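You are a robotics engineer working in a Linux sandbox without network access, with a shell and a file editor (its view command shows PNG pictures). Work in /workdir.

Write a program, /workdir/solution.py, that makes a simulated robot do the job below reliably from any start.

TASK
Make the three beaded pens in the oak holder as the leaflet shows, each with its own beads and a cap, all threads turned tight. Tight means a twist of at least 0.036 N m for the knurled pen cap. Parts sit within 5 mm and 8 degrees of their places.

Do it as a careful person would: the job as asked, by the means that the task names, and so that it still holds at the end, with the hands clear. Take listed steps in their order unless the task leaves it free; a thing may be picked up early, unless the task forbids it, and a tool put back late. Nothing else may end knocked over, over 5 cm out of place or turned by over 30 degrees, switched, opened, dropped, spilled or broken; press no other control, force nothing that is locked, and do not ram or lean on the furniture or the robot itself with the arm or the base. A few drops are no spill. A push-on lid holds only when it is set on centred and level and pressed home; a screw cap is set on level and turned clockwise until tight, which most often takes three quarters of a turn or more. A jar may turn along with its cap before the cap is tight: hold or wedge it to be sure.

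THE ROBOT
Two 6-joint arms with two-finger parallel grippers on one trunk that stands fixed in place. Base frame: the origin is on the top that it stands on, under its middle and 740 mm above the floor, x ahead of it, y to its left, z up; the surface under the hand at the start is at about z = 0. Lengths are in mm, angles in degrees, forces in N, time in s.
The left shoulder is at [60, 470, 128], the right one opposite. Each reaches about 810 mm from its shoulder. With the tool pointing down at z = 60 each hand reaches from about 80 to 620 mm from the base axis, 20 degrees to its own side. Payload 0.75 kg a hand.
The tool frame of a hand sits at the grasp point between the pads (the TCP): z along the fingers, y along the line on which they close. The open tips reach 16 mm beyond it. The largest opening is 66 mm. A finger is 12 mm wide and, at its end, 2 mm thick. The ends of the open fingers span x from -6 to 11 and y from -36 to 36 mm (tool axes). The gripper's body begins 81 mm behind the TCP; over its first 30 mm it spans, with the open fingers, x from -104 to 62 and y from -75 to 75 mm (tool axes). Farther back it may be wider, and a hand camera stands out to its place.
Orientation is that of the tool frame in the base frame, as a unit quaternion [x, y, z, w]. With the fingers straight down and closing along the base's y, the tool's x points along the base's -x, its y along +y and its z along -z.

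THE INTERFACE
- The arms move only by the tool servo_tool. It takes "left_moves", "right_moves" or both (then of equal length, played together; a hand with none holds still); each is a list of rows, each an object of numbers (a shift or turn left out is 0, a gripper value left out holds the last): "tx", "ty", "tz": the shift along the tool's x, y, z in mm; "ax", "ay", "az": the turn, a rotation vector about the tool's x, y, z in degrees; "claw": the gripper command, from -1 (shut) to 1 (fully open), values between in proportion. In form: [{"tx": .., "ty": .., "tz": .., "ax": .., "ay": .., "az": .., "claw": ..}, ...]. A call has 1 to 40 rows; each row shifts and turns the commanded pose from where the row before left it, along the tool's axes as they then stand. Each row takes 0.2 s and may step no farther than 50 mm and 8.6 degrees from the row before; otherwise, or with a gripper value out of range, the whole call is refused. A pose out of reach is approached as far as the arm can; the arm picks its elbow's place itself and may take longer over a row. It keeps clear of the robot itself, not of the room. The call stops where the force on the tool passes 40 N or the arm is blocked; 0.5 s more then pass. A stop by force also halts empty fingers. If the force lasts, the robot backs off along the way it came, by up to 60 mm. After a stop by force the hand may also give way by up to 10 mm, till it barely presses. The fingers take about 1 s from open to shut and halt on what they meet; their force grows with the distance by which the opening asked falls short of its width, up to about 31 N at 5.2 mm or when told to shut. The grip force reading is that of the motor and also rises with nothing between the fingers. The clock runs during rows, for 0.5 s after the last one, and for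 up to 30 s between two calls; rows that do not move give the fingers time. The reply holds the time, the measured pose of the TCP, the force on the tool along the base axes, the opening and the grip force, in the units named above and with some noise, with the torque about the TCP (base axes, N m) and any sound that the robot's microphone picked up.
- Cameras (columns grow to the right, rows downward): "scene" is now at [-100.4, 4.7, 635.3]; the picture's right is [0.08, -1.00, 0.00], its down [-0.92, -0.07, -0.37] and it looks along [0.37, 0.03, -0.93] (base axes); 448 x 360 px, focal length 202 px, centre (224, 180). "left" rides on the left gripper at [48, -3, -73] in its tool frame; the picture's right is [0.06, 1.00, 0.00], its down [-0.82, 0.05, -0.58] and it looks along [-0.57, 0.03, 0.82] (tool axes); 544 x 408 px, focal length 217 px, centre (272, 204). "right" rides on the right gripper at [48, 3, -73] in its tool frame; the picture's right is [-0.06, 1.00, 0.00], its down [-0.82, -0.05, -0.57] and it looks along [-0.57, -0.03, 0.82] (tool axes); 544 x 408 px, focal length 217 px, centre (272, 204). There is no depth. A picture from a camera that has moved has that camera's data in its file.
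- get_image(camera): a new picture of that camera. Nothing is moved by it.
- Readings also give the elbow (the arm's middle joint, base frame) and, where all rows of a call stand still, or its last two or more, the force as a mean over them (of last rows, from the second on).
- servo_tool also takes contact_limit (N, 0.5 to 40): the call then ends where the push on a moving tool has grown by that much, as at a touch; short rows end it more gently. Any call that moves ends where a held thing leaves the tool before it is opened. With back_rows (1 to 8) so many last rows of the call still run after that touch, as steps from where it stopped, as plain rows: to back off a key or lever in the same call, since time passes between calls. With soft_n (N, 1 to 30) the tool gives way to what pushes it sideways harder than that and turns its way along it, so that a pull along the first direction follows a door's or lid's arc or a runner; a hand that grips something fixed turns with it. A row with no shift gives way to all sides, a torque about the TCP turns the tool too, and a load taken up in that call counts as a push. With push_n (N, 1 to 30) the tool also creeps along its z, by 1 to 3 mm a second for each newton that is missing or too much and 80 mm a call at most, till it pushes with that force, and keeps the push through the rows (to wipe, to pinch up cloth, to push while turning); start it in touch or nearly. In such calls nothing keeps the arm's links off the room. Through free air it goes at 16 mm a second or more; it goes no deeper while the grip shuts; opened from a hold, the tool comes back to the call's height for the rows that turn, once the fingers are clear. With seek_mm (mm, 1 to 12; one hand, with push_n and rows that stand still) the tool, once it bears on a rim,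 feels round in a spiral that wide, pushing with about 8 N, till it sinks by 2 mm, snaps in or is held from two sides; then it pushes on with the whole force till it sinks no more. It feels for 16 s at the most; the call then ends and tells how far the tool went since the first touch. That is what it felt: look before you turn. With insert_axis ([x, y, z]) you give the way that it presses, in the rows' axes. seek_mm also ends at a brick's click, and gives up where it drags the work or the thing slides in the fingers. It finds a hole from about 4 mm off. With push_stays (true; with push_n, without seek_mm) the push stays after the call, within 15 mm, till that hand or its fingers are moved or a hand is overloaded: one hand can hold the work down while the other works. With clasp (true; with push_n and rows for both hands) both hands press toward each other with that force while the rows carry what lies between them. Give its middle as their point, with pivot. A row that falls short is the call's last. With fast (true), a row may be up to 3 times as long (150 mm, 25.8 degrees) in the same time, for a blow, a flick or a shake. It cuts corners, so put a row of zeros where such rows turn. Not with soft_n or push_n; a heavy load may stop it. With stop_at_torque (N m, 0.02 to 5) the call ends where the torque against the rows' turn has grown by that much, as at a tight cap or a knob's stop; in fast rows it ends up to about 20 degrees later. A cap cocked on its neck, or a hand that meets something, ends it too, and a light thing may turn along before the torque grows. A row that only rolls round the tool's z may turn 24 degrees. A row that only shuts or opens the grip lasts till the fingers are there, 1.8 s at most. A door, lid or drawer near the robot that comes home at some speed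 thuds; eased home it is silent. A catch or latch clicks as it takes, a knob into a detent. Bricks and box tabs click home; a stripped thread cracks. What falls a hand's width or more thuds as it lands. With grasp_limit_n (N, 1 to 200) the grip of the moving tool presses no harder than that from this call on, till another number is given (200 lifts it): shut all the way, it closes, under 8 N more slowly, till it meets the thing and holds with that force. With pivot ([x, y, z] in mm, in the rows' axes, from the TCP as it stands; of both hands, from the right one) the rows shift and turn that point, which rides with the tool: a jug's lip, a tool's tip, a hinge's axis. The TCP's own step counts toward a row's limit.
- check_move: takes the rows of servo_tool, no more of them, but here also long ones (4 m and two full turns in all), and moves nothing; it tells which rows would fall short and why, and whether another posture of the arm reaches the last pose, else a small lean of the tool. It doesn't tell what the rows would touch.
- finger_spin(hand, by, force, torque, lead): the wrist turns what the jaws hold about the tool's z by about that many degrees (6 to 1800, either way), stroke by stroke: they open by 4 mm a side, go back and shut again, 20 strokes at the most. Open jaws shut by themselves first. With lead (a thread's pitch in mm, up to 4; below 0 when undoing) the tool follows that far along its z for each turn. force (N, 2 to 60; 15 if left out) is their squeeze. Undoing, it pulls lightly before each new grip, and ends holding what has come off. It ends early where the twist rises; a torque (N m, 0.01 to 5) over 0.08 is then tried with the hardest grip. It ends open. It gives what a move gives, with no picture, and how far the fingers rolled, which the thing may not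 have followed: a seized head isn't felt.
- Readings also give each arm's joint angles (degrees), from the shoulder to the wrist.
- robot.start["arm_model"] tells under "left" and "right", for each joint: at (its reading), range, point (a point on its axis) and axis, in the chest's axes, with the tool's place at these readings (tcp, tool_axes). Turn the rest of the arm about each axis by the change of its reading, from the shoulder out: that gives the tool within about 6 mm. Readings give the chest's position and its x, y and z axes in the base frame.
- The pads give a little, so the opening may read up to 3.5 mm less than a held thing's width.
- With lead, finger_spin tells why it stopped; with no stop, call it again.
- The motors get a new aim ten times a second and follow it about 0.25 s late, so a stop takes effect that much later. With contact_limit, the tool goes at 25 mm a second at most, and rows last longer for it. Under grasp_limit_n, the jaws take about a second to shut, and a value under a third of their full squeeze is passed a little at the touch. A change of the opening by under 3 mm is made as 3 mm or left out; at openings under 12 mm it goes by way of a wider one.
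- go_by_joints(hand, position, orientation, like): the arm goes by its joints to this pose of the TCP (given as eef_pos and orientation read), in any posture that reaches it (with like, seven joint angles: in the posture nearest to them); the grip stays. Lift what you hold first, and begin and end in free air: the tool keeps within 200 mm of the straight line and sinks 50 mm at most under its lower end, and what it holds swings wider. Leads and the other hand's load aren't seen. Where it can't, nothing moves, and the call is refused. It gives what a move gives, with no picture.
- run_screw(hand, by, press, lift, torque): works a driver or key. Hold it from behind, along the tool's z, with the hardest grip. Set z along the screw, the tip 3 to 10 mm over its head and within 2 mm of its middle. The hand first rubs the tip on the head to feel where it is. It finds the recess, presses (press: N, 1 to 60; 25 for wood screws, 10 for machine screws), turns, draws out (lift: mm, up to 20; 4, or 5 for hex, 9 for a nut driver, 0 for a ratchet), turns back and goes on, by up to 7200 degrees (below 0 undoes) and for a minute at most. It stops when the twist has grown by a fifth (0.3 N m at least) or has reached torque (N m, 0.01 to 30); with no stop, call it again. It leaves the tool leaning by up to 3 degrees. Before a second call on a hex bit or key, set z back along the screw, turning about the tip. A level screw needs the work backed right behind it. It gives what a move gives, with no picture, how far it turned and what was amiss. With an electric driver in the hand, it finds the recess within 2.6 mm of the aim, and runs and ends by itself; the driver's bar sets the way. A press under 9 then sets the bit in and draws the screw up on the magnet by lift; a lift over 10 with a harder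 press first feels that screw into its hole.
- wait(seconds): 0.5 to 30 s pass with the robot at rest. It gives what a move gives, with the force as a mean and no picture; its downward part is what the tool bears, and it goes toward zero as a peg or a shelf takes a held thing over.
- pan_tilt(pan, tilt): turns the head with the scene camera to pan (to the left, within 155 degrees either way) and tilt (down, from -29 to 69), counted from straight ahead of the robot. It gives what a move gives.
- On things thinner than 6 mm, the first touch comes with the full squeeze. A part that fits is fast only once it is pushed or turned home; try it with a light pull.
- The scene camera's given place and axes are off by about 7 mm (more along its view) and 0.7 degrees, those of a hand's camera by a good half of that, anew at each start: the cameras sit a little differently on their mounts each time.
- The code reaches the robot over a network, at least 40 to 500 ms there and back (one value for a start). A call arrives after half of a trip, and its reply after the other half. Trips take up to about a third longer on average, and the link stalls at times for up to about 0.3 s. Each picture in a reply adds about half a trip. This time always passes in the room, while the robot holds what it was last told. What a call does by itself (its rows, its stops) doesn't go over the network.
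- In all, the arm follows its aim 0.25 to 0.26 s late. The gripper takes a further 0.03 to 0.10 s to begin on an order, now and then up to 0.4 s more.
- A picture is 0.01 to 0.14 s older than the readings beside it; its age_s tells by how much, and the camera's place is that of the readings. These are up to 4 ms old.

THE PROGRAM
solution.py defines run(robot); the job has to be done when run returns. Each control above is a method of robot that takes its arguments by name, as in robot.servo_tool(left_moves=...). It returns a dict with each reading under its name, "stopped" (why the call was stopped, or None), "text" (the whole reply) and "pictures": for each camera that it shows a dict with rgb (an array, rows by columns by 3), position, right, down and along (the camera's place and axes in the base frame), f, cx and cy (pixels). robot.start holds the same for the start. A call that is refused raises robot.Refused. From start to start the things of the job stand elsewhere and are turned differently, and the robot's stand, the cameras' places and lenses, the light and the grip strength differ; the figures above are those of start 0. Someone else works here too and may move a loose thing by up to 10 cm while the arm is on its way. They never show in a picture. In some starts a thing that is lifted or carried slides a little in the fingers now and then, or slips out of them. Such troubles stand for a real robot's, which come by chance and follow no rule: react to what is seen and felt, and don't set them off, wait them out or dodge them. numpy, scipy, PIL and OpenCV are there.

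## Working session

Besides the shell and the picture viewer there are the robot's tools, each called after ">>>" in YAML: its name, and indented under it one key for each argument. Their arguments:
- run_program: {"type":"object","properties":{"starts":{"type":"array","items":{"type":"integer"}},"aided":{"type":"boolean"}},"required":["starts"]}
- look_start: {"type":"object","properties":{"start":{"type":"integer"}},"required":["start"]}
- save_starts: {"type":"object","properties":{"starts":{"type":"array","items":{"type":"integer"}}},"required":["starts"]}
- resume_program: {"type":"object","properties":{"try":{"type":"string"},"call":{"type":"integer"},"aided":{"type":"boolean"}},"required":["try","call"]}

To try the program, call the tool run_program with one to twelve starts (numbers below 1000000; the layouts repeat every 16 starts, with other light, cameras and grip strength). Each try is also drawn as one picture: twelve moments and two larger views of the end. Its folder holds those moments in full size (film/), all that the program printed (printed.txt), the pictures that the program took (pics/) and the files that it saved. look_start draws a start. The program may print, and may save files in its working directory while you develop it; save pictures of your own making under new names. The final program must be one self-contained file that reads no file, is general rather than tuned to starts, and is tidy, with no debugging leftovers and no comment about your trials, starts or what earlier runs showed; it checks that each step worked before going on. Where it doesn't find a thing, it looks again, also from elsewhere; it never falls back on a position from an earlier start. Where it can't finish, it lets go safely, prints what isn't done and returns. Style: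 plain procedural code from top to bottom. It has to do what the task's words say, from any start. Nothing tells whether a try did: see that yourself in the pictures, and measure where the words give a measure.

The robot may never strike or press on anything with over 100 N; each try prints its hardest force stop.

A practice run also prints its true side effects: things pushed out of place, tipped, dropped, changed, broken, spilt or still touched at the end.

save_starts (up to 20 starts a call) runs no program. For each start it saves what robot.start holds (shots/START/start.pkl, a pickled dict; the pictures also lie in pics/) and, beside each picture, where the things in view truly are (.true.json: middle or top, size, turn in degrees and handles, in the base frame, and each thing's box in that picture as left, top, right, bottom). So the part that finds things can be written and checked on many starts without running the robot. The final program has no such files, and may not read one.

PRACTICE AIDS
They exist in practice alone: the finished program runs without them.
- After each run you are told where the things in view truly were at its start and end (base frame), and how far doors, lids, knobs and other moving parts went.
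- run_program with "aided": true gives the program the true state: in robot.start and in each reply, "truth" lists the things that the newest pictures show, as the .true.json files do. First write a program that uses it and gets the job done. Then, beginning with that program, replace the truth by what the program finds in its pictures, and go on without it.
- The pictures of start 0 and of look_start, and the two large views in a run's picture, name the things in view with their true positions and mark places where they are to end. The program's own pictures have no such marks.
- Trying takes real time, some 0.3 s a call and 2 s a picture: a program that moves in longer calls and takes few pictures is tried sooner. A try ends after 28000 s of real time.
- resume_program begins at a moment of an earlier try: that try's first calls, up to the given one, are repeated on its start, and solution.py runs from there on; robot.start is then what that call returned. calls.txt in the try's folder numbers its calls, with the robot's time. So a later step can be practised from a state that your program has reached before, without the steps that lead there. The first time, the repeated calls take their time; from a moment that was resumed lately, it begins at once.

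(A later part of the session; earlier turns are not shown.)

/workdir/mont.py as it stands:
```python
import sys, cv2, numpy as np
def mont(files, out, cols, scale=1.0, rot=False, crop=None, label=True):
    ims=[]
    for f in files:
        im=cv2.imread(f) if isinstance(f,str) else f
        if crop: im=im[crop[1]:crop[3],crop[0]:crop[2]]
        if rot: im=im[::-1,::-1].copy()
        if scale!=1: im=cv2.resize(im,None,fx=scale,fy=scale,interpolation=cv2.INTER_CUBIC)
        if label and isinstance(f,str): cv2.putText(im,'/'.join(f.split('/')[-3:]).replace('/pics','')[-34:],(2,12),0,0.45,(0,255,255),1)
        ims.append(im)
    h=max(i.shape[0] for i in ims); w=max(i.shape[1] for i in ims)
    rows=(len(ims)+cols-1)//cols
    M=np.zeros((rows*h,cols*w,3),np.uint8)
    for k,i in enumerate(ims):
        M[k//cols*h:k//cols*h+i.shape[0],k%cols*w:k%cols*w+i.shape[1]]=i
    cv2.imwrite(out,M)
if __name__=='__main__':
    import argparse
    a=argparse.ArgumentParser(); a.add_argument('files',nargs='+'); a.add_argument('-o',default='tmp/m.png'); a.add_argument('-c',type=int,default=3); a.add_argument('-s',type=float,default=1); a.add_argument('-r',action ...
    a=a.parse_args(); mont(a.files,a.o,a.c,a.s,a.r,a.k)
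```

```bash
cd /workdir; cat src/f_pick.py src/g_pens.py
```

```text
# ---------------------------------------------------------------- taking and putting down

WIDTHS = dict(round=16.8, cube=15.2, faceted=16.4, cap=12.9, pen=9.5)  # what the opening reads with each in the fingers
ENDS = np.array([rot_z(yaw) @ rot_y(tilt)[:, 2] for tilt in range(0, 91, 5) for yaw in np.arange(0, 360, 300 / (tilt + .5))])


def spot_at(lean, rise, side=0., ahead=0.):
    """Where a thing is in the tool's frame before the hand has come down to it."""
    return HELD + grip_axes(0, lean).T @ [ahead, side, -rise]


def least_lean(hand, target, leans):
    """The first of some leans with which the hand gets a little beyond a target."""
    beyond = target + 20 * level(outward(hand, target))
    enough = [lean for lean in leans if sum(leeway(viewpoint(hand, beyond, grip_axes(yaw, lean), HELD)) > 4 for yaw in YAWS) > 2]
    return (enough + [leans[-1]])[0]


def rise(hand, height, width=None):
    """Go straight up by a height."""
    drive(hand, upward(hand, read_joints(hand), pose(hand)[0][2] + height), width)


def check_grip(hand, shape, tolerance=2.2):
    if abs(opening(hand) - WIDTHS[shape]) > tolerance:
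        raise Trouble('the %s hand does not hold a %s part' % (hand, shape))


def grasp(hand, centre, axes, shape, height, tolerance=2.2):
    """Come down from just above a thing, shut the fingers on it and lift it by a height."""
    goal = viewpoint(hand, centre, axes, HELD)
    try:
        arrive(hand, goal, viewpoint(hand, centre + 20 * UP, axes, HELD) - goal, 1)
        set_jaws(hand, 0)
        out('grip', shape, opening(hand), 'height', pose(hand)[0][2] - true_pose(hand, goal)[0][2])  #DEV
        check_grip(hand, shape, tolerance)
    except Trouble:
        let_go(hand, height)
        raise
    STATE[hand].update(up=pose(hand)[1].T @ UP, origin=(centre, axes, height))
    rise(hand, height)
    check_grip(hand, shape, tolerance)


def let_go(hand, height):
    """Open the fingers and go up."""
    set_jaws(hand, 32)
    STATE[hand].update(load=np.zeros((0, 3)), origin=None)
    rise(hand, height)


def put_down(hand, centre, axes, height):
    """Lower the held thing from a height to a place, and let go of it."""
    above, goal = (viewpoint(hand, centre + gap * UP, axes, HELD) for gap in (height, 1))
    travel(hand, above)
    arrive(hand, goal, above - goal, 3)
    let_go(hand, height)


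def lying_hole(hand, part, views):
    """The direction of the hole of a bead that shows none from above, from pictures taken aslant."""
    shape, first = SHAPES[part['kind']], heading(part['axes'][:, 1])
    spot, ends = spot_at(-25, 28), ENDS
    if shape != 'round':
        ends = np.array([level(first + yaw) for yaw in ((0, 90) if shape == 'cube' else range(0, 180, 5))])
    for facing in (first, first + 90):
        options = [(abs(wrap(2 * (yaw - facing))) / 6 + abs(lean + 25) / 2, grip_axes(yaw, lean)) for yaw in YAWS for lean in (-25, -15, -5)]
        axes = carefully(choose, hand, part['centre'], [spot], options, 66)
        if axes is not None:
            views = views + [look_at(hand, part['centre'], axes, spot, 66)]
    part = fit_part(views, part['kind'], part['centre'], 2, part['centre'][2] + np.arange(-4, 5, 2))
    return part, *find_hole(views[-2:], part['centre'], ends)


def examine(hand, kind, near):
    """A close look at what may be a part: its pose with the direction that is to point up, or None."""
    spots = [spot_at(LEAN, 32, side) for side in (-30, 30, 0)]
    axes = choose(hand, near, spots, [(abs(lean - LEAN), grip_axes(yaw, lean)) for yaw in YAWS for lean in (LEAN, 38, 10, -10)], 66)
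    tag('top ' + kind)  #DEV
    views = [look_at(hand, near, axes, spot, 66) for spot in spots]
    heights = near[2] + np.array([-4, 0, 4])
    part = fit_part(views, kind, near, 9, heights)
    up, contrast = find_hole(views, part['centre'], ENDS[ENDS[:, 2] > .5])
    out('examine', kind, part['centre'], 'clear', part['clear'], 'colour', part['colour'], up, contrast, part['axes'][:, 2], err(kind, part['centre']))  #DEV
    if not fits(part) or kind in LOOK_ALIKE and fit_part(views, LOOK_ALIKE[kind], near, 9, heights)['score'] > part['score'] + .05:
        return None
    turns = [part['axes']]
    if kind == 'cap':
        up = part['axes'][:, 2]
    elif contrast > .3 and up[2] > (.94 if SHAPES[kind] == 'round' else .8):
        up, turns = UP, upright(kind)
    elif contrast < .3:
        tag('side ' + kind)  #DEV
        part, up, contrast = lying_hole(hand, part, views)
        turns = [part['axes']]
        out('lying', part['centre'], part['clear'], up, contrast, err(kind, part['centre']))  #DEV
        if contrast < .15 and kind not in HUES and part['clear'] < .8:
            return None
    height, name = floor(part['centre'])
    out('   on', name, part['centre'][2] - height - 8)  #DEV
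    return dict(fit_part(views, kind, part['centre'], 2, [height + 8], turns), up=up, floor=name, view=views[-1],
                sure=kind == 'cap' or contrast > .15)


def crowding(part, yaw):
    """How much of the ground that the fingers sweep is taken by a board's pins."""
    swept = grid(np.arange(-7, 8), np.r_[-19:-11, 12:20], [-5]) @ rot_z(yaw).T + part['centre']
    pins = ramp(cv2.morphologyEx(part['view']['image'].max(2), cv2.MORPH_TOPHAT, np.ones((7, 7))), .1, .25)
    return min(sample(pins, project(part['view'], swept)).mean() * 100, 8)


def grip_yaws(part):
    """The yaws of the hand with which the fingers get a good hold of a part."""
    shape, first = SHAPES[part['kind']], heading(part['axes'][:, 1])
    if shape in ('faceted', 'cap') and part['up'][2] < .5:
        return heading(part['up']) + np.arange(0, 360, 90 if shape == 'faceted' else 180)
    return first + np.arange(0, 360, dict(cube=90, faceted=60).get(shape, 10))


def pick(hand, part, grips, rough=False):
    """Take a part with the best of some (drawback, yaw, lean) grips, and return that grip. A rough grip makes do with less room."""
    centre = part['centre']
    unnote_parts(centre, 14)
    options = [(drawback + crowding(part, yaw) + 8 * sum(abs(wrap(2 * (yaw - tried))) < 40 for tried in failures(centre)), grip_axes(yaw, lean))
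               for drawback, yaw, lean in grips]
    axes = choose(hand, centre, [HELD, HELD + [-8, 0, 25]], options, 32, [part['floor']] + [hand + ' shoulder'] * rough)
    grip = next(grip for grip, option in zip(grips, options) if option[1] is axes)
    STATE['failed'].append((centre, grip[1]))
    tag('hover ' + part['kind'])  #DEV
    again = fit_part([look_at(hand, centre, axes, spot_at(grip[2], 25), 32)], part['kind'], centre, 3, [centre[2]], [part['axes']])
    out('hover', again['centre'] - centre, again['clear'], again['colour'], 'grip', np.array(grip))  #DEV
    if again['colour'] < .5:
        raise Trouble('the %s part is no longer there' % part['kind'])
    grasp(hand, again['centre'], axes, SHAPES[part['kind']], 30, 5 if rough else 2.2)
    STATE['failed'] = [(place, yaw) for place, yaw in STATE['failed'] if norm(place - centre) > 20]
    STATE[hand]['load'] = HELD + CORNERS['cube']
    return grip


def set_aside(hand, lean):
    """Put the held part down on the felt, where there is room all round. Returns that place."""
    place = free_place(hand)
    put_down(hand, place, choose(hand, place, [HELD, spot_at(lean, 30)], [(0, grip_axes(yaw, lean)) for yaw in YAWS], 32, BOARDS), 30)
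    return place


def stand_up(hand, part):
    """Take a lying part across its axis, and put it down with the hand tipped over. Returns its new place."""
    up = part['up']
    tilt = np.degrees(np.arccos(up[2]))
    swings = {heading(-up): tilt, heading(up): 180 - tilt if tilt > 80 and part['kind'] != 'cap' else -tilt}
    after = {(yaw, lean): np.clip(lean - swing, -44, 38) for yaw, swing in swings.items() for lean in (38, 29, 10, -10, -30, -42)}
    rest = {(yaw, lean): abs(lean - after[yaw, lean] - swings[yaw]) for yaw, lean in after}
    _, yaw, lean = pick(hand, part, [(rest[grip] / 3 + abs(grip[1] - LEAN) / 10, *grip) for grip in rest if rest[grip] < 18])
    return set_aside(hand, after[yaw, lean])


def move_aside(hand, part):
    """Bring a part, in whatever grip there is room for, to where the hand has more room. Returns its new place."""
    good = grip_yaws(part)
    yaws = good[0] + np.arange(0, 360, 7.5)
    grips = [(np.abs(wrap(yaw - good)).min() / 3 + abs(lean - 10) / 10, yaw, lean) for yaw in yaws for lean in (38, 29, 10, -10, -30)]
    return set_aside(hand, pick(hand, part, grips, rough=True)[2])


def fetch(kind, target):
    """Take a bead or cap upright, in a grip with which it can be brought to a target. Returns the hand."""
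    while STATE['parts'][kind]:
        near = STATE['parts'][kind].pop(0)
        hand = use(nearer(near))
        lean = least_lean(hand, target, (LEAN, 36, 42))
        for attempt in range(6):
            part = carefully(examine, hand, kind, near)
            if part is None:
                break
            try:
                if not part['sure'] or len(failures(part['centre'])) > 1:
                    raise NoWay('the part cannot be taken as it lies')
                if part['up'][2] > .99:
                    pick(hand, part, [(0, yaw, lean) for yaw in grip_yaws(part)])
                    return hand
                near = stand_up(hand, part)
            except NoWay as trouble:
                out('no way:', trouble)  #DEV
                if STATE[hand]['origin']:
                    raise
                near = move_aside(hand, part)
    raise Trouble('no %s part was found' % kind)


# ---------------------------------------------------------------- the pens

def rod_spots(lean):
    """Three spots of the tool's frame at which the camera sees a rod's tip past the fingers, from directions that cross."""
    eye = grip_axes(0, lean) @ (MOUNT['left'][0] - HELD)
    return [spot_at(lean, 24, 42 * level(way)[1], eye[0] + 42 * level(way)[0]) for way in (-55, 0, 55)]


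def rod_views(hand, tip, axes, lean, width=None):
    return [look_at(hand, tip, axes, spot, width) for spot in rod_spots(lean)]


def find_rod(views, near, span, bare=20):
    """The place of a rod's tip near a given one, and how well it shows: as a bright disc, with two edges where it is bare."""
    layers = [np.dstack([changes(view['image'], .7), cv2.GaussianBlur(np.log(view['image'].min(2) + .2), (0, 0), .7)]) for view in views]
    ring, shaft = rings([(1, 0)], 12), -np.linspace(.2, 1, 9)[:, None] * bare * UP
    for step, count, heights in ((.4, span / .4, [-3, -1.5, 0, 1.5, 3]), (.1, 4, [-.8, -.4, 0, .4, .8])):
        steps = np.arange(-count, count + .1) * step
        tips = near + grid(steps, steps, heights)
        scores = np.zeros((3, len(tips)))
        for view, layer in zip(views, layers):
            def around(offsets):
                return sample(layer, project(view, tips)[:, None] + project(view, near + offsets) - project(view, near))

            def strength(offsets, normals):
                return outline_shows(around(offsets), unit(project(view, near + normals) - project(view, near)))

            across = unit(np.cross(UP, near - view['place']))
            scores[0] += np.sqrt(strength(shaft + 1.5 * across, across) * strength(shaft - 1.5 * across, across)).mean(1)
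            scores[1] += strength(1.6 * ring, ring).mean(1)
            scores[2] += np.tanh(around(1.1 * ring)[..., 3].mean(1) - around(2.4 * ring)[..., 3].mean(1))
        best = scores.sum(0).argmax()
        near = tips[best]
    out('   rod terms', scores[:, best] / len(views))  #DEV
    return near, scores[:, best].sum() / len(views)


def fetch_pen(colour):
    """Draw a pen out of its block. Returns the hand and its lean."""
    name = colour + ' pen'
    while STATE['pens'][colour]:
        near = STATE['pens'][colour].pop(0)
        hand = use(nearer(near))
        lean = least_lean(hand, socket(colour) + 170 * UP, (12, 20, 29))
        spots = [HELD] + [spot + spot_at(lean, PEN_HALF) - HELD for spot in rod_spots(lean)]
        axes = choose(hand, near + PEN_GRIP * UP, spots, [(0, grip_axes(yaw, lean)) for yaw in YAWS], 32, [name])
        tag('pen ' + colour)  #DEV
        views = rod_views(hand, near + (PEN_GRIP + PEN_HALF) * UP, axes, lean, 32)
        tip, score = find_rod(views, near + (PEN_GRIP + PEN_HALF) * UP, 7)
        centre = tip - PEN_HALF * UP
        out('look at pen', colour, tip - near, score, barrel_shows(views, colour, centre[None] - 22 * UP), err(name, centre))  #DEV
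        if score > 1.2 and barrel_shows(views, colour, centre[None] - 22 * UP)[0] > .3:
            travel(hand, viewpoint(hand, centre, axes, spot_at(lean, 88)), 32)
            del STATE['blocks'][name]
            drive(hand, straight(hand, read_joints(hand), viewpoint(hand, centre, axes, spot_at(lean, 20)), 20))
            grasp(hand, centre, axes, 'pen', 60)
            STATE[hand]['load'] = HELD + np.linspace(-PEN_HALF, 30, 6)[:, None] * STATE[hand]['up']
            return hand, lean
    raise Trouble('the %s pen was not found' % colour)


def insert_pen(colour):
    """Bring a pen into its hole of the holder."""
    hand, lean = fetch_pen(colour)
    find_holder(hand)
    lowest = (HOLDER_TOP + PEN_HALF - 24) * UP
    spots = [HELD, spot_at(lean, 50), spot_at(lean, 80)]
    STATE[hand]['load'], load = np.zeros((0, 3)), STATE[hand]['load']
    axes = choose(hand, socket(colour) + lowest, spots, [(0, grip_axes(yaw, lean)) for yaw in YAWS], 32)
    STATE[hand]['load'] = load
    tag('over ' + colour)  #DEV
    travel(hand, viewpoint(hand, socket(colour) + lowest, axes, spots[1]))
    look(hand)  #DEV
    check_grip(hand, 'pen')
    start, goal = (viewpoint(hand, socket(colour) + lowest, axes, spot_at(lean, height)) for height in (46, 32))
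    arrive(hand, goal, start - goal, 1)
    for height in (9, 0):
        goal = viewpoint(hand, socket(colour) + lowest, axes, spot_at(lean, height))
        drive(hand, straight(hand, read_joints(hand), goal, 6))
        out('insert', pose(hand)[0] - true_pose(hand, goal)[0])  #DEV
        if pose(hand)[0][2] > true_pose(hand, goal)[0][2] + 10:
            raise Trouble('the %s pen does not go into its hole' % colour)
    let_go(hand, 80)


def inspect(colour):
    """Pictures of the top of a pen in the holder."""
    hand, tip = use(STATE['busy'] or nearer(socket(colour))), socket(colour) + ROD_TIP * UP
    return rod_views(hand, tip, choose(hand, tip, rod_spots(LEAN), [(0, grip_axes(yaw, LEAN)) for yaw in YAWS], 32), LEAN, 32)


def pen_is_in(colour):
    """Look whether a pen stands in its hole of the holder."""
    tag('pen in ' + colour)  #DEV
    tip, score = find_rod(inspect(colour), socket(colour) + ROD_TIP * UP, 7)
    out('PEN IN', colour, tip - socket(colour), score)  #DEV
    if score < 1.2:
        return False
    STATE['done'][colour] = []
    note_holder(STATE['holder'])
    return True
```

```bash
cd /workdir; cat src/h_thread.py src/i_caps.py src/j_run.py src/dev_log.py
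```

```text
# ---------------------------------------------------------------- threading

RUN_UP = np.array([1.5, -2, -1.5, 1.5, 1.5, 1.5])
HOVER = 7  # how far over a rod's tip a part is lined up


def in_hand(kind, views):
    """The centre of the held part in the tool's frame. It lies midway between the fingers, and is sought along them."""
    axes = views[0]['tool'][1]
    corners = CORNERS[SHAPES[kind]] @ rot_z(heading(axes[:, 1])).T @ axes
    centres = HELD + np.arange(-7, 7.1, .1)[:, None] * (level(heading(axes[:, 0])) @ axes)
    scores = np.zeros(len(centres))
    for view in map(in_tool, views):
        image, (rim, normals) = view['image'], silhouette(view, corners, HELD)
        like = 2 * ramp(np.ptp(image, axis=2) / (image.max(2) + .2), .3, .15) if kind == 'cap' else likeness(image, kind)
        middles = project(view, centres)[:, None]
        values = sample(np.dstack([changes(image, .9), view['free']]), middles + rim)
        shows = outline_shows(values, normals) + sample(like, middles + .8 * rim) - sample(like, middles + 1.2 * rim)
        scores += (shows * values[..., 3]).sum(1) / np.maximum(values[..., 3].sum(1), 20)
    out('   in hand', scores.argmax() / 10 - 7, scores.max() / 3)  #DEV
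    return centres[scores.argmax()]


def on_rod(views, colour, kind, layer):
    """The pose that fits a part best at a layer on the rod of a pen."""
    centre = socket(colour) + (COLLAR + 9 + 16 * layer) * UP
    return fit_part(views, kind, centre, 4, [centre[2]], upright(kind))


def rod_tip(views, colour):
    """The place of the tip of a pen in the holder, or None. Where little of the rod is bare, the top bead tells where to look."""
    beads = STATE['done'][colour]
    if len(beads) < len(DESIGN[colour]):
        tip, score = find_rod(views, socket(colour) + ROD_TIP * UP, 5)
        out('rod', tip - socket(colour), score)  #DEV
        return tip if score > 1.1 else None
    bead = on_rod(views, colour, beads[-1], len(beads) - 1)
    tip, score = find_rod(views, np.r_[bead['centre'][:2], ROD_TIP], .8, 4)
    out('top bead', bead['centre'] - socket(colour), bead['clear'], bead['colour'], 'rod', tip - socket(colour), score, err(colour + ' pen', tip))  #DEV
    return tip if fits(bead) else None


def dip(hand, goal, depth):
    """Come precisely to joint angles, then go down by the shoulder alone, in short steps, by a depth or till the hand stalls."""
    eased = arrive(hand, goal, RUN_UP, .4, 4) + FRICTION * np.sign(RUN_UP) * [.7, 0, .7, .7, .7, .7]
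    top = true_pose(hand, goal)[0]
    lever = norm((top - SHOULDER[hand])[:2])
    for asked in np.arange(8, depth + 12, 4):
        follow(hand, [eased + [0, np.degrees((asked - back) / lever), 0, 0, 0, 0] for back in (4, 2, 0)])
        sunk = top[2] - pose(hand)[0][2]
        out('   dip', asked, sunk, pose(hand)[0] - top)  #DEV
        if sunk > depth or asked - sunk > 6:
            break


def look_across(hand, target):
    """A picture of a place over the holder from the side, from as near as there is room."""
    along = {yaw: abs(level(yaw - STATE['holder'][2])[0]) for yaw in YAWS}
    options = [(12 * along[yaw] + abs(lean + 60) / 5, grip_axes(yaw, lean)) for yaw in YAWS for lean in (-30, -45, -60, -72) if along[yaw] < .92]
    for spot in grid([15], [0], [110, 160, 210]):
        try:
            return look_at(hand, target, choose(hand, target, [spot], options, 32, least=8), spot, 32)
        except NoWay:
            continue
    raise NoWay('the %s hand gets no view of the pens' % hand)


def beads_stay(hand, colour):
    """Look with the other hand whether the bottom bead of a pen is at its usual height."""
    other = HANDS[hand == 'left']
    note_hand(hand, read_joints(hand))
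    try:
        tag('pull')  #DEV
        view = look_across(other, socket(colour) + (COLLAR + 17) * UP)
    finally:
        carefully(park, other)
        unnote_hand()
    low, high = (on_rod([view], colour, DESIGN[colour][0], layer)['colour'] for layer in (0, 1))
    out('pull test', low, high, 'from', view['place'] - socket(colour), STATE['holder'][2], tshow(colour + ' pen'))  #DEV
    return low > max(high, .5)


def cap_is_caught(hand, colour):
    """A cap goes on by only 3 mm, but then carries its pen. Lift it by the height of a bead to see that, and set the pen down again."""
    seat = read_joints(hand)
    rise(hand, 18)
    if carefully(beads_stay, hand, colour):
        return False
    drive(hand, straight(hand, read_joints(hand), seat, 5))
    return True


def bring_onto_rod(hand, kind, colour):
    """Bring the held part onto the rod of a pen."""
    up = STATE[hand]['up']
    lean = heading([-up[2], up[0]])
    options = [(0, grip_axes(yaw, lean)) for yaw in YAWS]
    for attempt in range(6):
        tip = socket(colour) + ROD_TIP * UP
        axes = choose(hand, tip, [spot_at(lean, -5), spot_at(lean, 30, 0, -10)] + rod_spots(lean), options, 32, [colour + ' pen'])
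        tag('rod %s %s' % (colour, kind))  #DEV
        views = rod_views(hand, tip, axes, lean)
        check_grip(hand, SHAPES[kind])
        tip = rod_tip(views, colour)
        if tip is None:
            find_holder(hand)
            continue
        dip(hand, viewpoint(hand, tip + (HOVER + 8) * UP, axes, in_hand(kind, views)), HOVER + 9)
        place, axes = pose(hand)
        out('peck', kind, 'yaw', heading(axes[:, 0]), 'lean', lean, 'centre', (place + axes @ HELD)[2])  #DEV
        tag('peck ' + kind); look(hand); out('     truth', tshow(colour + ' pen'), err(kind, pose(hand)[0] + pose(hand)[1] @ HELD))  #DEV
        if cap_is_caught(hand, colour) if kind == 'cap' else (place + axes @ HELD)[2] < ROD_TIP + 3.5:
            return
        rise(hand, ROD_TIP + 32 - pose(hand)[0][2])
    raise Trouble('the %s part does not go onto the rod' % kind)


def put_on(colour, kind):
    """Put a bead or a cap on the rod of a pen."""
    hand = fetch(kind, socket(colour) + 165 * UP)
    bring_onto_rod(hand, kind, colour)
    let_go(hand, 28)


def is_on(colour, kind):
    """Look whether a bead or a cap is the top one on the rod of a pen."""
    tag('is on ' + kind)  #DEV
    part = on_rod(inspect(colour), colour, kind, len(STATE['done'][colour]))
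    out('THREADED', kind, part['clear'], part['colour'], part['centre'] - socket(colour), err(kind, part['centre']))  #DEV
    if fits(part):
        STATE['done'][colour].append(kind)
    return fits(part)


# ---------------------------------------------------------------- tightening the caps

CAP_HEIGHT, BARREL_HEIGHT = 147, 67  # where the two hands take hold of a pen in the holder
CAP_GRIP = np.array([2., 0, 11.5])  # where the middle of a cap is turned, in the tool's frame
THREAD = 1300  # degrees that the hand turns at least, for a little over three turns of thread


def plan_hold(hand, colour):
    """Joint angles on the way on which a hand reaches for a pen's barrel from the side, its camera low and facing the beads."""
    barrel, spots = socket(colour) + BARREL_HEIGHT * UP, [HELD + [0, 0, back] for back in (50, 30, 12, 0)]
    options = [(abs(lean + 67) / 4, grip_axes(yaw, lean)) for yaw in YAWS for lean in (-60, -67, -74)]
    axes = choose(hand, barrel, spots, options, 32, [colour + ' pen'])
    return [viewpoint(hand, barrel, axes, spot) for spot in spots]


def plan_stroke(hand, colour):
    """The score and the hand's axes of the clockwise stroke about a cap that is longest, up to 100 degrees, and most upright."""
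    plans = []
    for lean in (0, 8, -8, 15, -15, 22, -22, 29, -29):
        turns = [grip_axes(-yaw, lean) for yaw in YAWS]
        postures = [viewpoint(hand, socket(colour) + CAP_HEIGHT * UP, axes, CAP_GRIP) for axes in turns]
        slack = np.array([min(leeway(q), clearances(hand, [q], 32, [colour + ' pen']).min() - 3) for q in postures])
        for first, count in grid(range(len(YAWS)), range(5, 12)).astype(int):
            stroke = np.arange(first, first + count) % len(YAWS)
            if slack[stroke].min() > 4:
                plans.append((5 * count - abs(lean) + 2 * min(slack[stroke].min(), 18), [turns[k] for k in stroke]))
    if not plans:
        raise NoWay('the %s hand has no room to turn the cap of the %s pen' % (hand, colour))
    return max(plans, key=lambda plan: plan[0])


def plan_hands(colour):
    """Which hand turns a cap and by what stroke, and which holds the pen and by what way."""
    plans = []
    for hand, other in (HANDS, HANDS[::-1]):
        try:
            way = plan_hold(other, colour)
            note_hand(other, way[-1])
            plans.append((*plan_stroke(hand, colour), hand, other, way))
        except NoWay:
            continue
        finally:
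            unnote_hand()
    if not plans:
        raise NoWay('the two hands have no room at the %s pen' % colour)
    return max(plans, key=lambda plan: plan[0])[1:]


def find_cap(hand, colour):
    """The place of the middle of the cap on a pen."""
    tip = socket(colour) + ROD_TIP * UP
    axes = choose(hand, tip, rod_spots(LEAN), [(0, grip_axes(yaw, LEAN)) for yaw in YAWS], 32)
    tag('find cap')  #DEV
    cap = on_rod(rod_views(hand, tip, axes, LEAN, 32), colour, 'cap', len(DESIGN[colour]))
    out('cap', cap['centre'] - socket(colour), cap['clear'], cap['colour'], err('cap', cap['centre']))  #DEV
    if not fits(cap):
        raise Trouble('the cap of the %s pen is not there' % colour)
    return np.r_[cap['centre'][:2], CAP_HEIGHT]


def is_tight(colour):
    """Whether a cap has had all its turns and the last strokes took clearly more twist than the first ones, or twice as many turns."""
    angles, twists = np.reshape(STATE['strokes'][colour], (-1, 2)).T
    if angles.sum() < THREAD:
        return False
    return np.median(twists[-3:]) > np.median(twists[angles.cumsum() < 900]) + .06 or angles.sum() >= 2 * THREAD


def turn_cap(hand, stroke, other, colour):
    """Turn a cap stroke by stroke till it is tight. From then on the pen slips round in the other hand."""
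    cap, angle = find_cap(hand, colour), 10 * (len(stroke) - 1)
    way = [viewpoint(hand, cap, axes, CAP_GRIP) for axes in stroke]
    above = viewpoint(hand, cap + 14 * UP, stroke[0], CAP_GRIP)
    travel(hand, viewpoint(hand, cap + 25 * UP, stroke[0], CAP_GRIP), 32)
    for turned in range(0, THREAD + 700, angle):
        if is_tight(colour):
            return
        arrive(hand, way[0], above - way[0], 1.2)
        set_jaws(hand, 0)
        check_grip(hand, 'cap')
        check_grip(other, 'pen')
        if turned > 900: tag('stroke %s %d' % (colour, turned)); look(other)  #DEV
        place, axes = pose(hand)
        drive(hand, [viewpoint(hand, cap, later, (cap - place) @ axes * [1, 0, 1]) for later in stroke[1:]])
        STATE['strokes'][colour].append((angle, STATE['reply'][hand + '_torque'][2]))
        out('stroke', turned + angle, 'spot', (cap - place) @ axes, (cap - pose(hand)[0]) @ pose(hand)[1], opening(hand), opening(other), [t[1:] for t in tshow(colour + ' pen') + tshow('cap') + tshow('holder') if norm(mine(t[1])[:2] - cap[:2]) < 9 or 'holder' in t[0]] * (turned > 900), STATE['reply'][hand + '_torque'][2])  #DEV
        set_jaws(hand, 32)
        drive(hand, way[-2::-1])


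def tighten(colour):
    """Hold a pen's barrel with one hand, and turn its cap tight with the other."""
    find_holder(use(STATE['busy'] or nearer(socket(colour))))
    stroke, hand, other, way = plan_hands(colour)
    out('plan', hand, 'lean', heading([-stroke[0][2, 2], stroke[0][2, 0]]), 'yaw', heading(stroke[0][:, 0]), len(stroke), other, way[-1])  #DEV
    travel(use(other), way[0], 32)
    try:
        drive(other, way[1:3])
        arrive(other, way[-1], way[2] - way[-1], .8)
        set_jaws(other, 0)
        check_grip(other, 'pen')
        note_hand(other, way[-1])
        turn_cap(hand, stroke, other, colour)
    finally:
        carefully(let_go, hand, 30)
        carefully(park, hand)
        unnote_hand()
        carefully(set_jaws, other, 32)
        carefully(drive, other, way[2::-1])


def close_pen(colour):
    """Put a cap on a pen unless it has one, and turn it tight."""
    if 'cap' not in STATE['done'][colour]:
        STATE['strokes'][colour] = []
        put_on(colour, 'cap')
        if not is_on(colour, 'cap'):
            raise Trouble('the cap did not stay on the %s pen' % colour)
    tighten(colour)


def is_closed(colour):
    """Look whether a pen has its cap, and tell whether that has been turned tight."""
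    del STATE['done'][colour][len(DESIGN[colour]):]
    return is_on(colour, 'cap') and is_tight(colour)


# ---------------------------------------------------------------- the job

def put_back(hand):
    """Put what a hand holds back where it was taken."""
    if STATE[hand]['origin'] and opening(hand) > 5:
        rise(hand, 30)
        put_down(hand, *STATE[hand]['origin'])


def free_hands():
    """Leave both hands open and empty."""
    for hand in HANDS:
        carefully(put_back, hand)
        if opening(hand) < 25:
            carefully(let_go, hand, 30)


def persist(act, check, *names):
    """Do a step until a look shows that it has worked, with a new survey of the table after each failure."""
    for attempt in range(6):
        if attempt:
            carefully(survey)
        carefully(act, *names)
        free_hands()
        if carefully(check, *names):
            return
    raise Trouble('six tries have failed')


def run(robot):
    steps = [('%s pen into the holder' % colour, insert_pen, pen_is_in, colour) for colour in DESIGN]
    steps += [('%s bead onto the %s pen' % (beads[layer], colour), put_on, is_on, colour, beads[layer])
              for layer in range(3) for colour, beads in DESIGN.items()]
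    steps += [('cap tight on the %s pen' % colour, close_pen, is_closed, colour) for colour in DESIGN]
    try:
        begin(robot)
        tag('cal')  #DEV
        calibrate()
        mine([0, 0, 0])  #DEV
        survey()
        while steps:
            persist(*steps[0][1:])
            steps.pop(0)
    except Trouble as trouble:
        print('Stopped: %s. Not done: %s.' % (trouble, '; '.join(step[0] for step in steps)))
        out('STOPPED', trouble, steps[0][0])  #DEV
        free_hands()
    else:
        print('All three pens are beaded, and their caps are tight.')
    for hand in HANDS:
        carefully(park, hand)

import pickle
np.set_printoptions(precision=2, suppress=True, linewidth=250)
LOG = []
def out(*a):
    print('%6.1f' % STATE['reply']['time_s'], *[round(float(x), 2) if isinstance(x, (float, np.floating)) else x for x in a], file=open('out.txt', 'a'))
def slim(r): return {k: v for k, v in r.items() if k not in ('pictures', 'truth', 'arm_model', 'text')}
def log_move(hand, aims, last):
    r = STATE['reply']
    if last: LOG.append(dict(kind='move', h=hand, aim=aims[-1], r=slim(r)))
    extra = [l for l in r['text'].split('\n') if not l.startswith(('time_s', 'left_', 'right_', 'chest', 'head')) and 'joints allow' not in l and not l.startswith(('hardest', 'stops so'))]
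    if extra: out('   text:', ' | '.join(extra)[:300])
def log_drive(hand, path, way):
    LOG[-1].update(path=np.array(path[-6:]), way=way, sag=STATE[hand]['sag'], q=read_joints(hand))
def log_pic(camera, reply):
    import sys, copy
    f = sys._getframe(2); names = []
    while f and len(names) < 4: names.append(f.f_code.co_name); f = f.f_back
    LOG.append(dict(kind='pic', h=camera, pic=reply['pictures'][camera], truth=reply.get('truth'), tag=STATE.get('tag', ''), by=[n for n in names if n != 'look'], r=slim(STATE['reply']),
                    arm=copy.deepcopy(STATE.get(camera)), holder=STATE.get('holder')))
    if reply.get('truth') is not None:
        STATE['truth'] = reply['truth']
def tag(t): STATE['tag'] = t
def truth(name):
    return [t for t in STATE.get('truth', []) if name in t['name']]
def tshow(name):
    return [(t['name'], t['centre'], t['yaw'], t['tilt']) for t in truth(name)]
def mine(p):
    if 'H' not in STATE:
        STATE['H'] = [t for e in LOG if e['kind'] == 'pic' and e['tag'] == 'cal' for t in e['truth'] if 'holder' in t['name']][-1]; STATE['h0'] = STATE['holder']
    t = STATE['H']; h = STATE['h0']
    return np.r_[h[:2], 0] + rot_z(wrap(h[2] - t['yaw'])) @ (np.array(p) - [*t['centre'][:2], 0])
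def err(name, p):
    T = [t for t in STATE.get('truth') or [] if (t['name'].startswith(name) and (name.endswith('pen') or t['name'].endswith('bead'))) or (name == 'cap' and t['name'].endswith('cap'))]
    if not T: return '-'
    t = min(T, key=lambda t: norm(mine(t['centre']) - p))
    return 'err', p - mine(t['centre']), t['tilt']
def save():
    for e in LOG:
        if e['kind'] == 'pic' and 'rgb' in e['pic']:
            e['pic'] = dict(e['pic']); e['png'] = cv2.imencode('.png', e['pic'].pop('rgb'))[1].tobytes()
    pickle.dump(LOG, open('log.pkl', 'wb'))
```

```bash
cd /workdir; for s in 18 19 20 21 22 24 25 26 27 29 30 31; do echo "== $s: $(tail -1 runs/035_start$s/out.txt | cut -c1-100)"; grep -E "TROUBLE|STOP|no way|drift|tight route|text:" runs/035_start$s/out.txt | cut -c1-170 | head -14; done
```

```text
== 18: 1532.3 real 948.59 cpu 95.71 pics 252 moves 413
 864.5    text: heard: thud, thud
 993.9 TROUBLE in examine the left hand has no way to [395. 529.  12.]
 995.1 TROUBLE in examine the left hand has no way to [258. 521.  12.]
 996.3 TROUBLE in examine the left hand has no way to [326. 511.  12.]
 996.3 TROUBLE in put_on no orange part was found
1123.3 TROUBLE in examine the left hand has no way to [258. 512.  12.]
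1124.5 TROUBLE in examine the left hand has no way to [339. 518.  12.]
1125.7 TROUBLE in examine the left hand has no way to [395. 528.  12.]
1126.8 TROUBLE in examine the left hand has no way to [309. 478.  12.]
1126.8 TROUBLE in put_on no orange part was found
1254.4 TROUBLE in examine the left hand has no way to [260. 510.  12.]
1255.6 TROUBLE in examine the left hand has no way to [326. 515.  12.]
1256.8 TROUBLE in examine the left hand has no way to [319. 476.  12.]
1258.0 TROUBLE in examine the left hand has no way to [399. 529.  12.]
== 19: 2829.9 real 2451.98 cpu 118.24 pics 387 moves 1049
 985.4 TROUBLE in close_pen the left hand does not get to its place
1608.0 TROUBLE in close_pen the cap part does not go onto the rod
1727.2 no way: the left hand has no way to [121. 334.   8.]
1733.1    text: left hand out of reach, approached as far as the arm can: row 11 (row 11: the arm would meet the robot's body; short by 1.0 mm and 5.0 degrees)
1733.9 TROUBLE in close_pen the left arm was stopped: out of reach
2198.2 TROUBLE in examine the left hand has no way to [350. 508.  12.]
2212.4 drift right [-2.87  0.65  0.53 -0.38  0.3  -0.09]
2259.7 TROUBLE in close_pen the left hand does not hold a cap part
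2382.1 TROUBLE in examine the left hand has no way to [351. 508.  12.]
2406.8 TROUBLE in examine the left hand has no way to [384.  10.  57.]
2415.1 no way: the part cannot be taken as it lies
== 20: 3056.9 real 2578.93 cpu 103.96 pics 331 moves 961
 550.4 TROUBLE in put_on no green part was found
1159.7 no way: the right hand has no way to [ 472. -347.    8.]
1444.2 TROUBLE in close_pen the right hand does not get to its place
1589.1 drift right [ 0.03  1.84 -4.69  0.45  1.89  0.74]
1609.6 TROUBLE in close_pen the right hand does not get to its place
1769.4 drift right [ 0.29  2.11 -3.81  0.06  1.94  0.88]
1830.8 TROUBLE in close_pen the right hand does not get to its place
== 21: 1201.9 real 790.47 cpu 90.13 pics 222 moves 338
 620.8 TROUBLE in examine the left hand has no way to [242. 511.  12.]
 621.8 TROUBLE in examine the left hand has no way to [358. 521.  12.]
 621.8 TROUBLE in put_on no red part was found
 716.7 TROUBLE in examine the right hand has no way to [ 196. -514.   12.]
 722.4 TROUBLE in examine the left hand has no way to [241. 510.  12.]
 723.4 TROUBLE in examine the left hand has no way to [354. 522.  12.]
 723.4 TROUBLE in put_on no red part was found
 827.0 TROUBLE in examine the right hand has no way to [ 196. -515.   12.]
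 832.7 TROUBLE in examine the left hand has no way to [350. 528.  12.]
 833.7 TROUBLE in examine the left hand has no way to [239. 506.  12.]
 862.8 TROUBLE in examine the left hand has no way to [259. 585.  12.]
 862.8 TROUBLE in put_on no red part was found
 954.9 TROUBLE in examine the right hand has no way to [ 195. -515.   12.]
 960.5 TROUBLE in examine the left hand has no way to [322. 500.  12.]
== 22: 2013.7 real 1900.13 cpu 55.14 pics 239 moves 755
 548.1 TROUBLE in choose the right hand has no way to [ 193. -382.    8.]
 548.1 TROUBLE in choose the right hand has no way to [ 193. -382.    8.]
 548.1 no way: the part cannot be taken as it lies
1393.6 drift right [ 0.05  3.86 -7.25  0.21  3.52  0.47]
== 24: 1343.9 real 870.22 cpu 96.88 pics 256 moves 414
 618.9 TROUBLE in put_on the right hand does not hold a faceted part
 768.8 TROUBLE in put_on the right hand does not hold a faceted part
 876.5 TROUBLE in put_on no red part was found
1008.9 TROUBLE in put_on the right hand does not hold a faceted part
1147.2 TROUBLE in put_on the right hand does not hold a faceted part
1270.9 no way: the part cannot be taken as it lies
1323.4 TROUBLE in put_on the right hand does not hold a faceted part
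1332.7 STOPPED six tries have failed red bead onto the teal pen
== 25: 2483.2 real 2200.31 cpu 83.9 pics 285 moves 823
 811.7 no way: the right hand has no way to [ 179. -450.    8.]
 817.0    text: right hand out of reach, approached as far as the arm can: row 5 (row 5: the arm would meet the robot's body; short by 2.0 mm and 4.0 degrees)
 818.0 TROUBLE in put_on the right arm was stopped: out of reach
 930.7 TROUBLE in examine the left hand has no way to [255. 452.  12.]
 931.8 TROUBLE in examine the left hand has no way to [375. 458.  12.]
 941.6 no way: the right hand has no way to [ 179. -449.    8.]
 946.7    text: right hand out of reach, approached as far as the arm can: row 5 (row 5: the arm would meet the robot's body; short by 1.0 mm and 3.0 degrees)
 947.7 TROUBLE in put_on the right arm was stopped: out of reach
1063.9 TROUBLE in examine the left hand has no way to [371. 455.  12.]
1073.7 no way: the part cannot be taken as it lies
== 26: 2345.9 real 2274.37 cpu 62.86 pics 251 moves 790
2114.6    text: stopped in row 20 (right hand): the held thing left the tool; the commanded pose is now the measured one
2127.5 TROUBLE in close_pen the right arm was stopped: stopped in row 20 (right hand): the held thing left the tool; the commanded pose is now the measured one
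== 27: 2496.7 real 2231.85 cpu 65.84 pics 258 moves 833
 495.9 no way: the right hand has no way to [436. -58.   8.]
1160.5 TROUBLE in close_pen the left hand does not hold a cap part
1615.1 tight route right (np.float64(-8.39123311831328), -4) [214.9 125.3  93.8] [242.84  86.91 167.74]
== 29: 2390.6 real 2213.79 cpu 70.13 pics 276 moves 867
 592.5 no way: the right hand has no way to [ 494. -329.    8.]
1697.2    text: stopped in row 16 (left hand): the held thing left the tool; the commanded pose is now the measured one
1711.4 TROUBLE in close_pen the left arm was stopped: stopped in row 16 (left hand): the held thing left the tool; the commanded pose is now the measured one
== 30: 2837.6 real 2344.24 cpu 92.43 pics 362 moves 1068
 489.7 TROUBLE in put_on the purple part does not go onto the rod
 832.6 TROUBLE in put_on the purple part does not go onto the rod
 999.5 TROUBLE in examine the left hand has no way to [306.   5.  57.]
1000.5 TROUBLE in examine the left hand has no way to [374. 575.  12.]
1001.5 TROUBLE in examine the left hand has no way to [350. 554.  12.]
1001.5 TROUBLE in put_on no purple part was found
== 31: 2743.1 real 2511.52 cpu 102.35 pics 342 moves 1004
 748.2 TROUBLE in examine the left hand has no way to [106. 376.  12.]
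 767.4 TROUBLE in put_on no black part was found
1589.1    text: stopped in row 20 (left hand): the held thing left the tool; the commanded pose is now the measured one
1602.3 TROUBLE in close_pen the left arm was stopped: stopped in row 20 (left hand): the held thing left the tool; the commanded pose is now the measured one
2383.2 TROUBLE in close_pen the right hand does not get to its place
2521.3 drift right [ 0.15 -1.97  4.2  -0.17 -2.13 -0.32]
```

```bash
cd /workdir; grep -n -v -E "dip|peaks|found |arrive|rod terms" runs/035_start18/out.txt | grep -n -i -A28 "examine orange" | head -90 | cut -c1-230; cat v.py | head -40; cat dev.py
```

```text
84:158: 808.7 examine orange [ 259.  -259.7   14.2] clear 1.02 colour 0.9 [-0.07 -0.05  1.  ] 0.56 [0. 0. 1.] ('err', array([ 0.12,  0.56, -1.8 ]), 0)
85-159: 808.7    on right board -1.8
86-160: 811.9 hover [ 0.1 -0.7  0. ] 0.99 0.93 grip [  0.  301.8  29. ]
87-162: 820.3 grip faceted 16.3 height -0.96
88-164: 834.9 rod [  3.6  -3.4 146. ] 1.27
89-165: 834.9    in hand 0.7 1.59
90-171: 862.3 peck orange yaw 129.07 lean 28.74 centre 141.3
91-172: 862.3      truth [('pink pen blank', [329.0, -33.0, 74.0], 106.0, 2)] ('err', array([-0.14,  0.8 , -0.7 ]), 3)
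92-173: 864.5    text: heard: thud, thud
93-174: 872.5 THREADED orange 0.63 0.0 [ -1.5  -1.4 130. ] ('err', array([-51.74,  22.54, 122.  ]), 0)
94-175: 957.2 find holder [-0.04  0.12  0.13] 74.0
95-176: 957.2 board left 0.72 [356.25 253.75   8.  ] 2.5 []
96-177: 957.2 board right 0.7 [ 350.  -277.5    8. ] 0.0 []
97:200: 985.8 examine orange [384.8 -56.2   8.4] clear 1.03 colour 0.66 [0.09 0.   1.  ] 0.59 [0. 0. 1.] ('err', array([ 0.48, -0.53,  0.4 ]), 0)
98-201: 993.9 TROUBLE in examine the left hand has no way to [395. 529.  12.]
99-202: 995.1 TROUBLE in examine the left hand has no way to [258. 521.  12.]
100-203: 996.3 TROUBLE in examine the left hand has no way to [326. 511.  12.]
101-204: 996.3 TROUBLE in put_on no orange part was found
102-205:1006.3 THREADED orange 0.62 0.0 [  3.2   3.8 130. ] ('err', array([-47.07,  28.01, 122.  ]), 0)
103-206:1087.5 find holder [-0.   -0.03 -0.04] 74.0
104-207:1087.5 board left 0.73 [356.25 253.75   8.  ] 2.5 []
105-208:1087.5 board right 0.71 [ 350.  -277.5    8. ] 0.0 []
106:231:1115.8 examine orange [384.45 -56.05   7.4 ] clear 0.97 colour 0.58 [0.05 0.07 1.  ] 0.62 [0. 0. 1.] ('err', array([ 0.13, -0.38, -0.6 ]), 0)
107-232:1123.3 TROUBLE in examine the left hand has no way to [258. 512.  12.]
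108-233:1124.5 TROUBLE in examine the left hand has no way to [339. 518.  12.]
109-234:1125.7 TROUBLE in examine the left hand has no way to [395. 528.  12.]
110-235:1126.8 TROUBLE in examine the left hand has no way to [309. 478.  12.]
111-236:1126.8 TROUBLE in put_on no orange part was found
112-237:1137.0 THREADED orange 0.64 0.0 [  2.7   4.4 130. ] ('err', array([-47.57,  28.54, 122.  ]), 0)
113-238:1218.2 find holder [0.08 0.26 0.02] 74.0
114-239:1218.2 board left 0.74 [356.25 253.75   8.  ] 2.5 []
115-240:1218.2 board right 0.7 [ 350.  -277.5    8. ] 0.0 []
116:263:1246.4 examine orange [384.6 -56.    8.4] clear 1.0 colour 0.66 [0.09 0.   1.  ] 0.62 [0. 0. 1.] ('err', array([ 0.28, -0.33,  0.4 ]), 0)
117-264:1254.4 TROUBLE in examine the left hand has no way to [260. 510.  12.]
118-265:1255.6 TROUBLE in examine the left hand has no way to [326. 515.  12.]
119-266:1256.8 TROUBLE in examine the left hand has no way to [319. 476.  12.]
120-267:1258.0 TROUBLE in examine the left hand has no way to [399. 529.  12.]
121-268:1258.0 TROUBLE in put_on no orange part was found
122-269:1268.2 THREADED orange 0.62 0.0 [  3.5   3.3 130. ] ('err', array([-46.7 ,  27.71, 122.  ]), 0)
123-270:1348.2 find holder [-0.09 -0.21  0.  ] 74.0
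124-271:1348.2 board left 0.73 [356.25 253.75   8.  ] 2.5 []
125-272:1348.2 board right 0.71 [ 350.  -277.5    8. ] 0.0 []
126:295:1377.6 examine orange [384.85 -56.25   7.2 ] clear 0.96 colour 0.55 [-0.03  0.08  1.  ] 0.63 [0. 0. 1.] ('err', array([ 0.53, -0.58, -0.8 ]), 0)
127-296:1385.2 TROUBLE in examine the left hand has no way to [252. 520.  12.]
128-297:1386.4 TROUBLE in examine the left hand has no way to [339. 519.  12.]
129-298:1387.5 TROUBLE in examine the left hand has no way to [311. 479.  12.]
130-299:1387.5 TROUBLE in put_on no orange part was found
131-300:1397.8 THREADED orange 0.64 0.0 [  1.6   4.1 130. ] ('err', array([-48.69,  28.31, 122.  ]), 0)
132-301:1477.8 find holder [-0.08  0.09 -0.03] 74.0
133-302:1477.8 board left 0.74 [356.25 253.75   8.  ] 2.5 []
134-303:1477.8 board right 0.71 [ 350.  -277.5    8. ] 0.0 []
135:326:1505.1 examine orange [385.05 -56.55   9.2 ] clear 1.02 colour 0.67 [0.09 0.   1.  ] 0.6 [0. 0. 1.] ('err', array([ 0.73, -0.88,  1.2 ]), 0)
136-327:1513.3 TROUBLE in examine the left hand has no way to [395. 529.  12.]
137-328:1514.4 TROUBLE in examine the left hand has no way to [258. 524.  12.]
138-329:1515.6 TROUBLE in examine the left hand has no way to [334. 515.  12.]
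139-330:1515.6 TROUBLE in put_on no orange part was found
140-331:1525.5 THREADED orange 0.66 0.0 [  1.4   4.7 130. ] ('err', array([-48.97,  28.97, 122.  ]), 0)
141-332:1525.5 STOPPED six tries have failed orange bead onto the pink pen
142-333:1532.3 real 948.59 cpu 95.71 pics 252 moves 413
import sys
from dev import *
import argparse
a=argparse.ArgumentParser(); a.add_argument('run'); a.add_argument('-t',nargs='*'); a.add_argument('-H'); a.add_argument('-c',type=int,default=3); a.add_argument('-s',type=float,default=1); a.add_argument('-k',type=int,nargs=4); a.add_argument('-i',type=int,nargs='*'); a.add_argument('-g',type=float,default=1.); a.add_argument('-n',type=int,nargs=2)
a=a.parse_args()
P=[(i,e) for i,e in enumerate(pics(a.run)) if (not a.t or any(e['tag'].startswith(t) for t in a.t)) and (not a.H or e['h']==a.H) and (not a.i or i in a.i)]
if a.n: P=P[a.n[0]:a.n[1]]
ims=[]
for i,e in P:
    im=bgr(e,a.g)
    if e['h']!='scene': im=im[::-1,::-1].copy()
    if a.k: im=im[a.k[1]:a.k[3],a.k[0]:a.k[2]]
    im=cv2.resize(im,None,fx=a.s,fy=a.s,interpolation=cv2.INTER_CUBIC)
    cv2.putText(im,f"{i} {e['h'][0]} {e['tag']}",(2,12),0,.45,(0,255,255)); ims.append(im)
mont(ims,'tmp/m.png',a.c)
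import pickle, cv2, numpy as np, glob
from mont import mont
np.set_printoptions(precision=2,suppress=True,linewidth=220)
def load(run): return pickle.load(open(f'runs/{run}/log.pkl','rb'))
def rgb(e): return e['pic']['rgb'] if 'rgb' in e['pic'] else cv2.imdecode(np.frombuffer(e['png'],np.uint8),1)
def pics(run,tag=None,h=None): return [e for e in load(run) if e['kind']=='pic' and (tag is None or e['tag'].startswith(tag)) and (h is None or e['h']==h)]
def bgr(e,g=1.): return (255*(rgb(e)/255.)**g).astype(np.uint8)[...,::-1].copy()
def runs(n): return sorted([p.split('/')[1] for p in glob.glob(f'runs/{n:03d}_*/log.pkl')],key=lambda s:int(s.split('start')[1]))
def view_of(L,e,cal=True):
    """L = devlib module"""
    L.STATE['reply']=e['r']
    if e['h']!='scene': L.STATE[e['h']]=dict(e['arm'])
    v=L.as_view(e['h'],dict(e['pic'],rgb=rgb(e)))
    if e['h']=='scene': return dict(v,image=v['image']/L.whitest([v['image']]),free=L.unhidden(v))
    if not cal: return v
    v=L.placed(v)
    return dict(v,image=v['image']/L.STATE[e['h']]['white'],free=L.unhidden(v))
```

```bash
cd /workdir; python v.py 035_start18 -t "rod pink orange" "peck orange" "top orange" -c 4 -k 150 100 400 330 -s 1.5 -n 0 11; for s in 18 19 20 21 22 24 25 26 27 29 30 31; do echo "== $s"; grep -E " rod \[" runs/035_start$s/out.txt | grep -v "top bead" | awk '{ $1=""; printf "%s;", $0 }' | sed 's/ rod //g' ; echo; done
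```

```text
== 18
[ -0.5 0.9 141.1] 1.57;[ 0.3 0.1 142.3] 1.54;[ 0.3 -0.1 141.1] 1.2;[ 0.1 0.4 141.9] 1.39;[ -0.2 0.3 141.1] 1.62;[ 0.5 0. 140.7] 1.24;[ 3.6 -3.4 146. ] 1.27;
== 19
[ 1.8 3.2 142.6] 1.36;[ 0.4 -0.4 141.9] 1.7;[ -0.7 -1. 140.8] 1.67;[ 1.8 3.3 142.2] 1.22;[ 0.2 -0.5 142.3] 1.69;[ 0.5 -0.4 142.3] 1.49;[ 0.3 3.2 142.2] 1.55;[ -0.2 0.1 141.9] 1.73;[ 0.4 -0.6 141.9] 1.47;
== 20
[ 0. 0.2 141.9] 1.61;[ 0.1 0.8 142.2] 1.71;[ 0.4 -0.5 141.9] 1.72;[ 0.2 0.1 140.8] 1.71;[ 0.2 0.5 141.9] 1.81;[ 0.4 -0.2 142.3] 1.67;[ 0.4 -0.2 141.5] 1.56;[ -0.5 -0.1 143. ] 1.87;[ 3.2 1. 141.1] 1.73;[ 0.5 -0.1 141.5] 1.49;
== 21
[ 1.3 0.8 142.3] 1.44;[ 1.1 0.1 142.2] 1.66;[ 2.1 0.7 141.1] 1.71;[ 1.3 0.1 141.5] 1.32;
== 22
[ 1.3 -0.2 142.3] 2.02;[ 0.7 0.1 143. ] 1.94;[ -0.6 1.7 142.3] 1.67;[ 1.2 -0.1 142.6] 1.96;[ 1. 0.1 142.2] 1.63;[ 1.1 -0.3 139.2] 1.3;[ 1.6 -0.5 141.5] 1.53;[ 1.4 0.1 141.1] 1.79;[ 1.1 0.3 140.8] 1.41;
== 24
[ -0.2 0.2 142.6] 1.68;[ -0.3 0.4 143.4] 1.92;[ 0.1 0.6 141.9] 1.86;[ -0.2 0.3 143. ] 1.61;
== 25
[ 0.7 -0.1 142.6] 1.65;[ 0.6 0.3 142.6] 1.86;[ -0.1 0.4 141.9] 1.49;[ 0.6 0.1 142.2] 1.54;[ 0.3 0.3 143. ] 1.64;[ -0.4 0.8 142.2] 1.77;[ -0.1 0.4 141.9] 1.43;[ 0.9 0.4 141.5] 1.34;[ 1.2 0.3 143.4] 1.75;[ 0.2 -0.1 141.1] 1.52;
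== 26
[ -0.2 0.3 141.9] 1.59;[ 0.2 0.3 141.1] 1.9;[ 1. -0.3 143. ] 1.71;[ -0.6 0.6 141.1] 1.39;[ -0.1 0.3 140.8] 1.86;[ 0.6 0. 143. ] 1.47;[ -0.4 0.3 142.2] 1.57;[ 0.3 0.2 142.6] 1.94;[ 0.5 -0.1 139.6] 1.57;
== 27
[ 1.9 -0.1 141.1] 1.51;[ -0.6 0. 142.6] 1.47;[ 0.2 0.7 142.3] 1.56;[ 1.3 -1.1 142.6] 1.3;[ -0.6 0.3 143. ] 1.47;[ 0.4 0.5 141.5] 1.66;[ 0.1 -1.9 145.6] 1.4;[ 0.4 -0.8 145.2] 1.45;[ -0.9 0.1 143. ] 1.57;[ 0.5 0.7 143.7] 1.32;
== 29
[ 1.9 1.1 141.9] 1.46;[ 0.9 -1.5 143.4] 1.42;[ 0.2 -0.5 140.8] 1.45;[ 1.4 1. 142.6] 1.26;[ 1.2 0.1 142.2] 1.61;[ -0.1 -0.7 141.5] 1.62;[ 1.5 1.1 141.1] 1.49;[ 1.4 0.4 141.9] 1.68;[ 0.3 -0.6 141.9] 1.5;
== 30
[ 0.2 1.9 142.6] 1.21;[ -0.9 1. 142.3] 1.24;[ -1.1 0.9 139.2] 1.26;[ 0.5 2.6 142.3] 1.19;[ -2.9 -0.2 143. ] 1.29;[ -2.5 1.2 142.6] 1.28;[ -0.8 -0.3 142.6] 1.38;[ -2.8 0.7 143. ] 1.33;[ -2.4 1.6 143.7] 1.19;[ -1.4 1.7 141.9] 1.21;[ -2. 1.9 142.6] 1.17;[ -0.3 -1. 142.2] 1.37;[ -0.7 -0.6 140.7] 1.27;[ 0.3 0.1 142.3] 1.51;[ 0.4 0. 141.5] 1.69;[ -0.7 -0.3 141.9] 1.25;[ 0.2 -0.1 141.9] 1.51;[ 0.5 0. 141.9] 1.56;[ -0.6 -0.5 142.3] 1.27;[ 0.6 -0.3 141.9] 1.74;[ 0.3 0. 140.7] 1.42;
== 31
[ 0.1 1.1 139.2] 1.66;[ -0.1 1.6 141.1] 1.75;[ 0.3 1.9 143. ] 1.49;[ -0.2 1.3 140.7] 1.49;[ 0.2 1.9 141.5] 1.71;[ 0.6 1.8 142.6] 1.53;[ -0.1 1.4 140.8] 1.52;[ -0.1 1.9 140.7] 1.71;[ -0.5 2.1 141.1] 1.67;
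```

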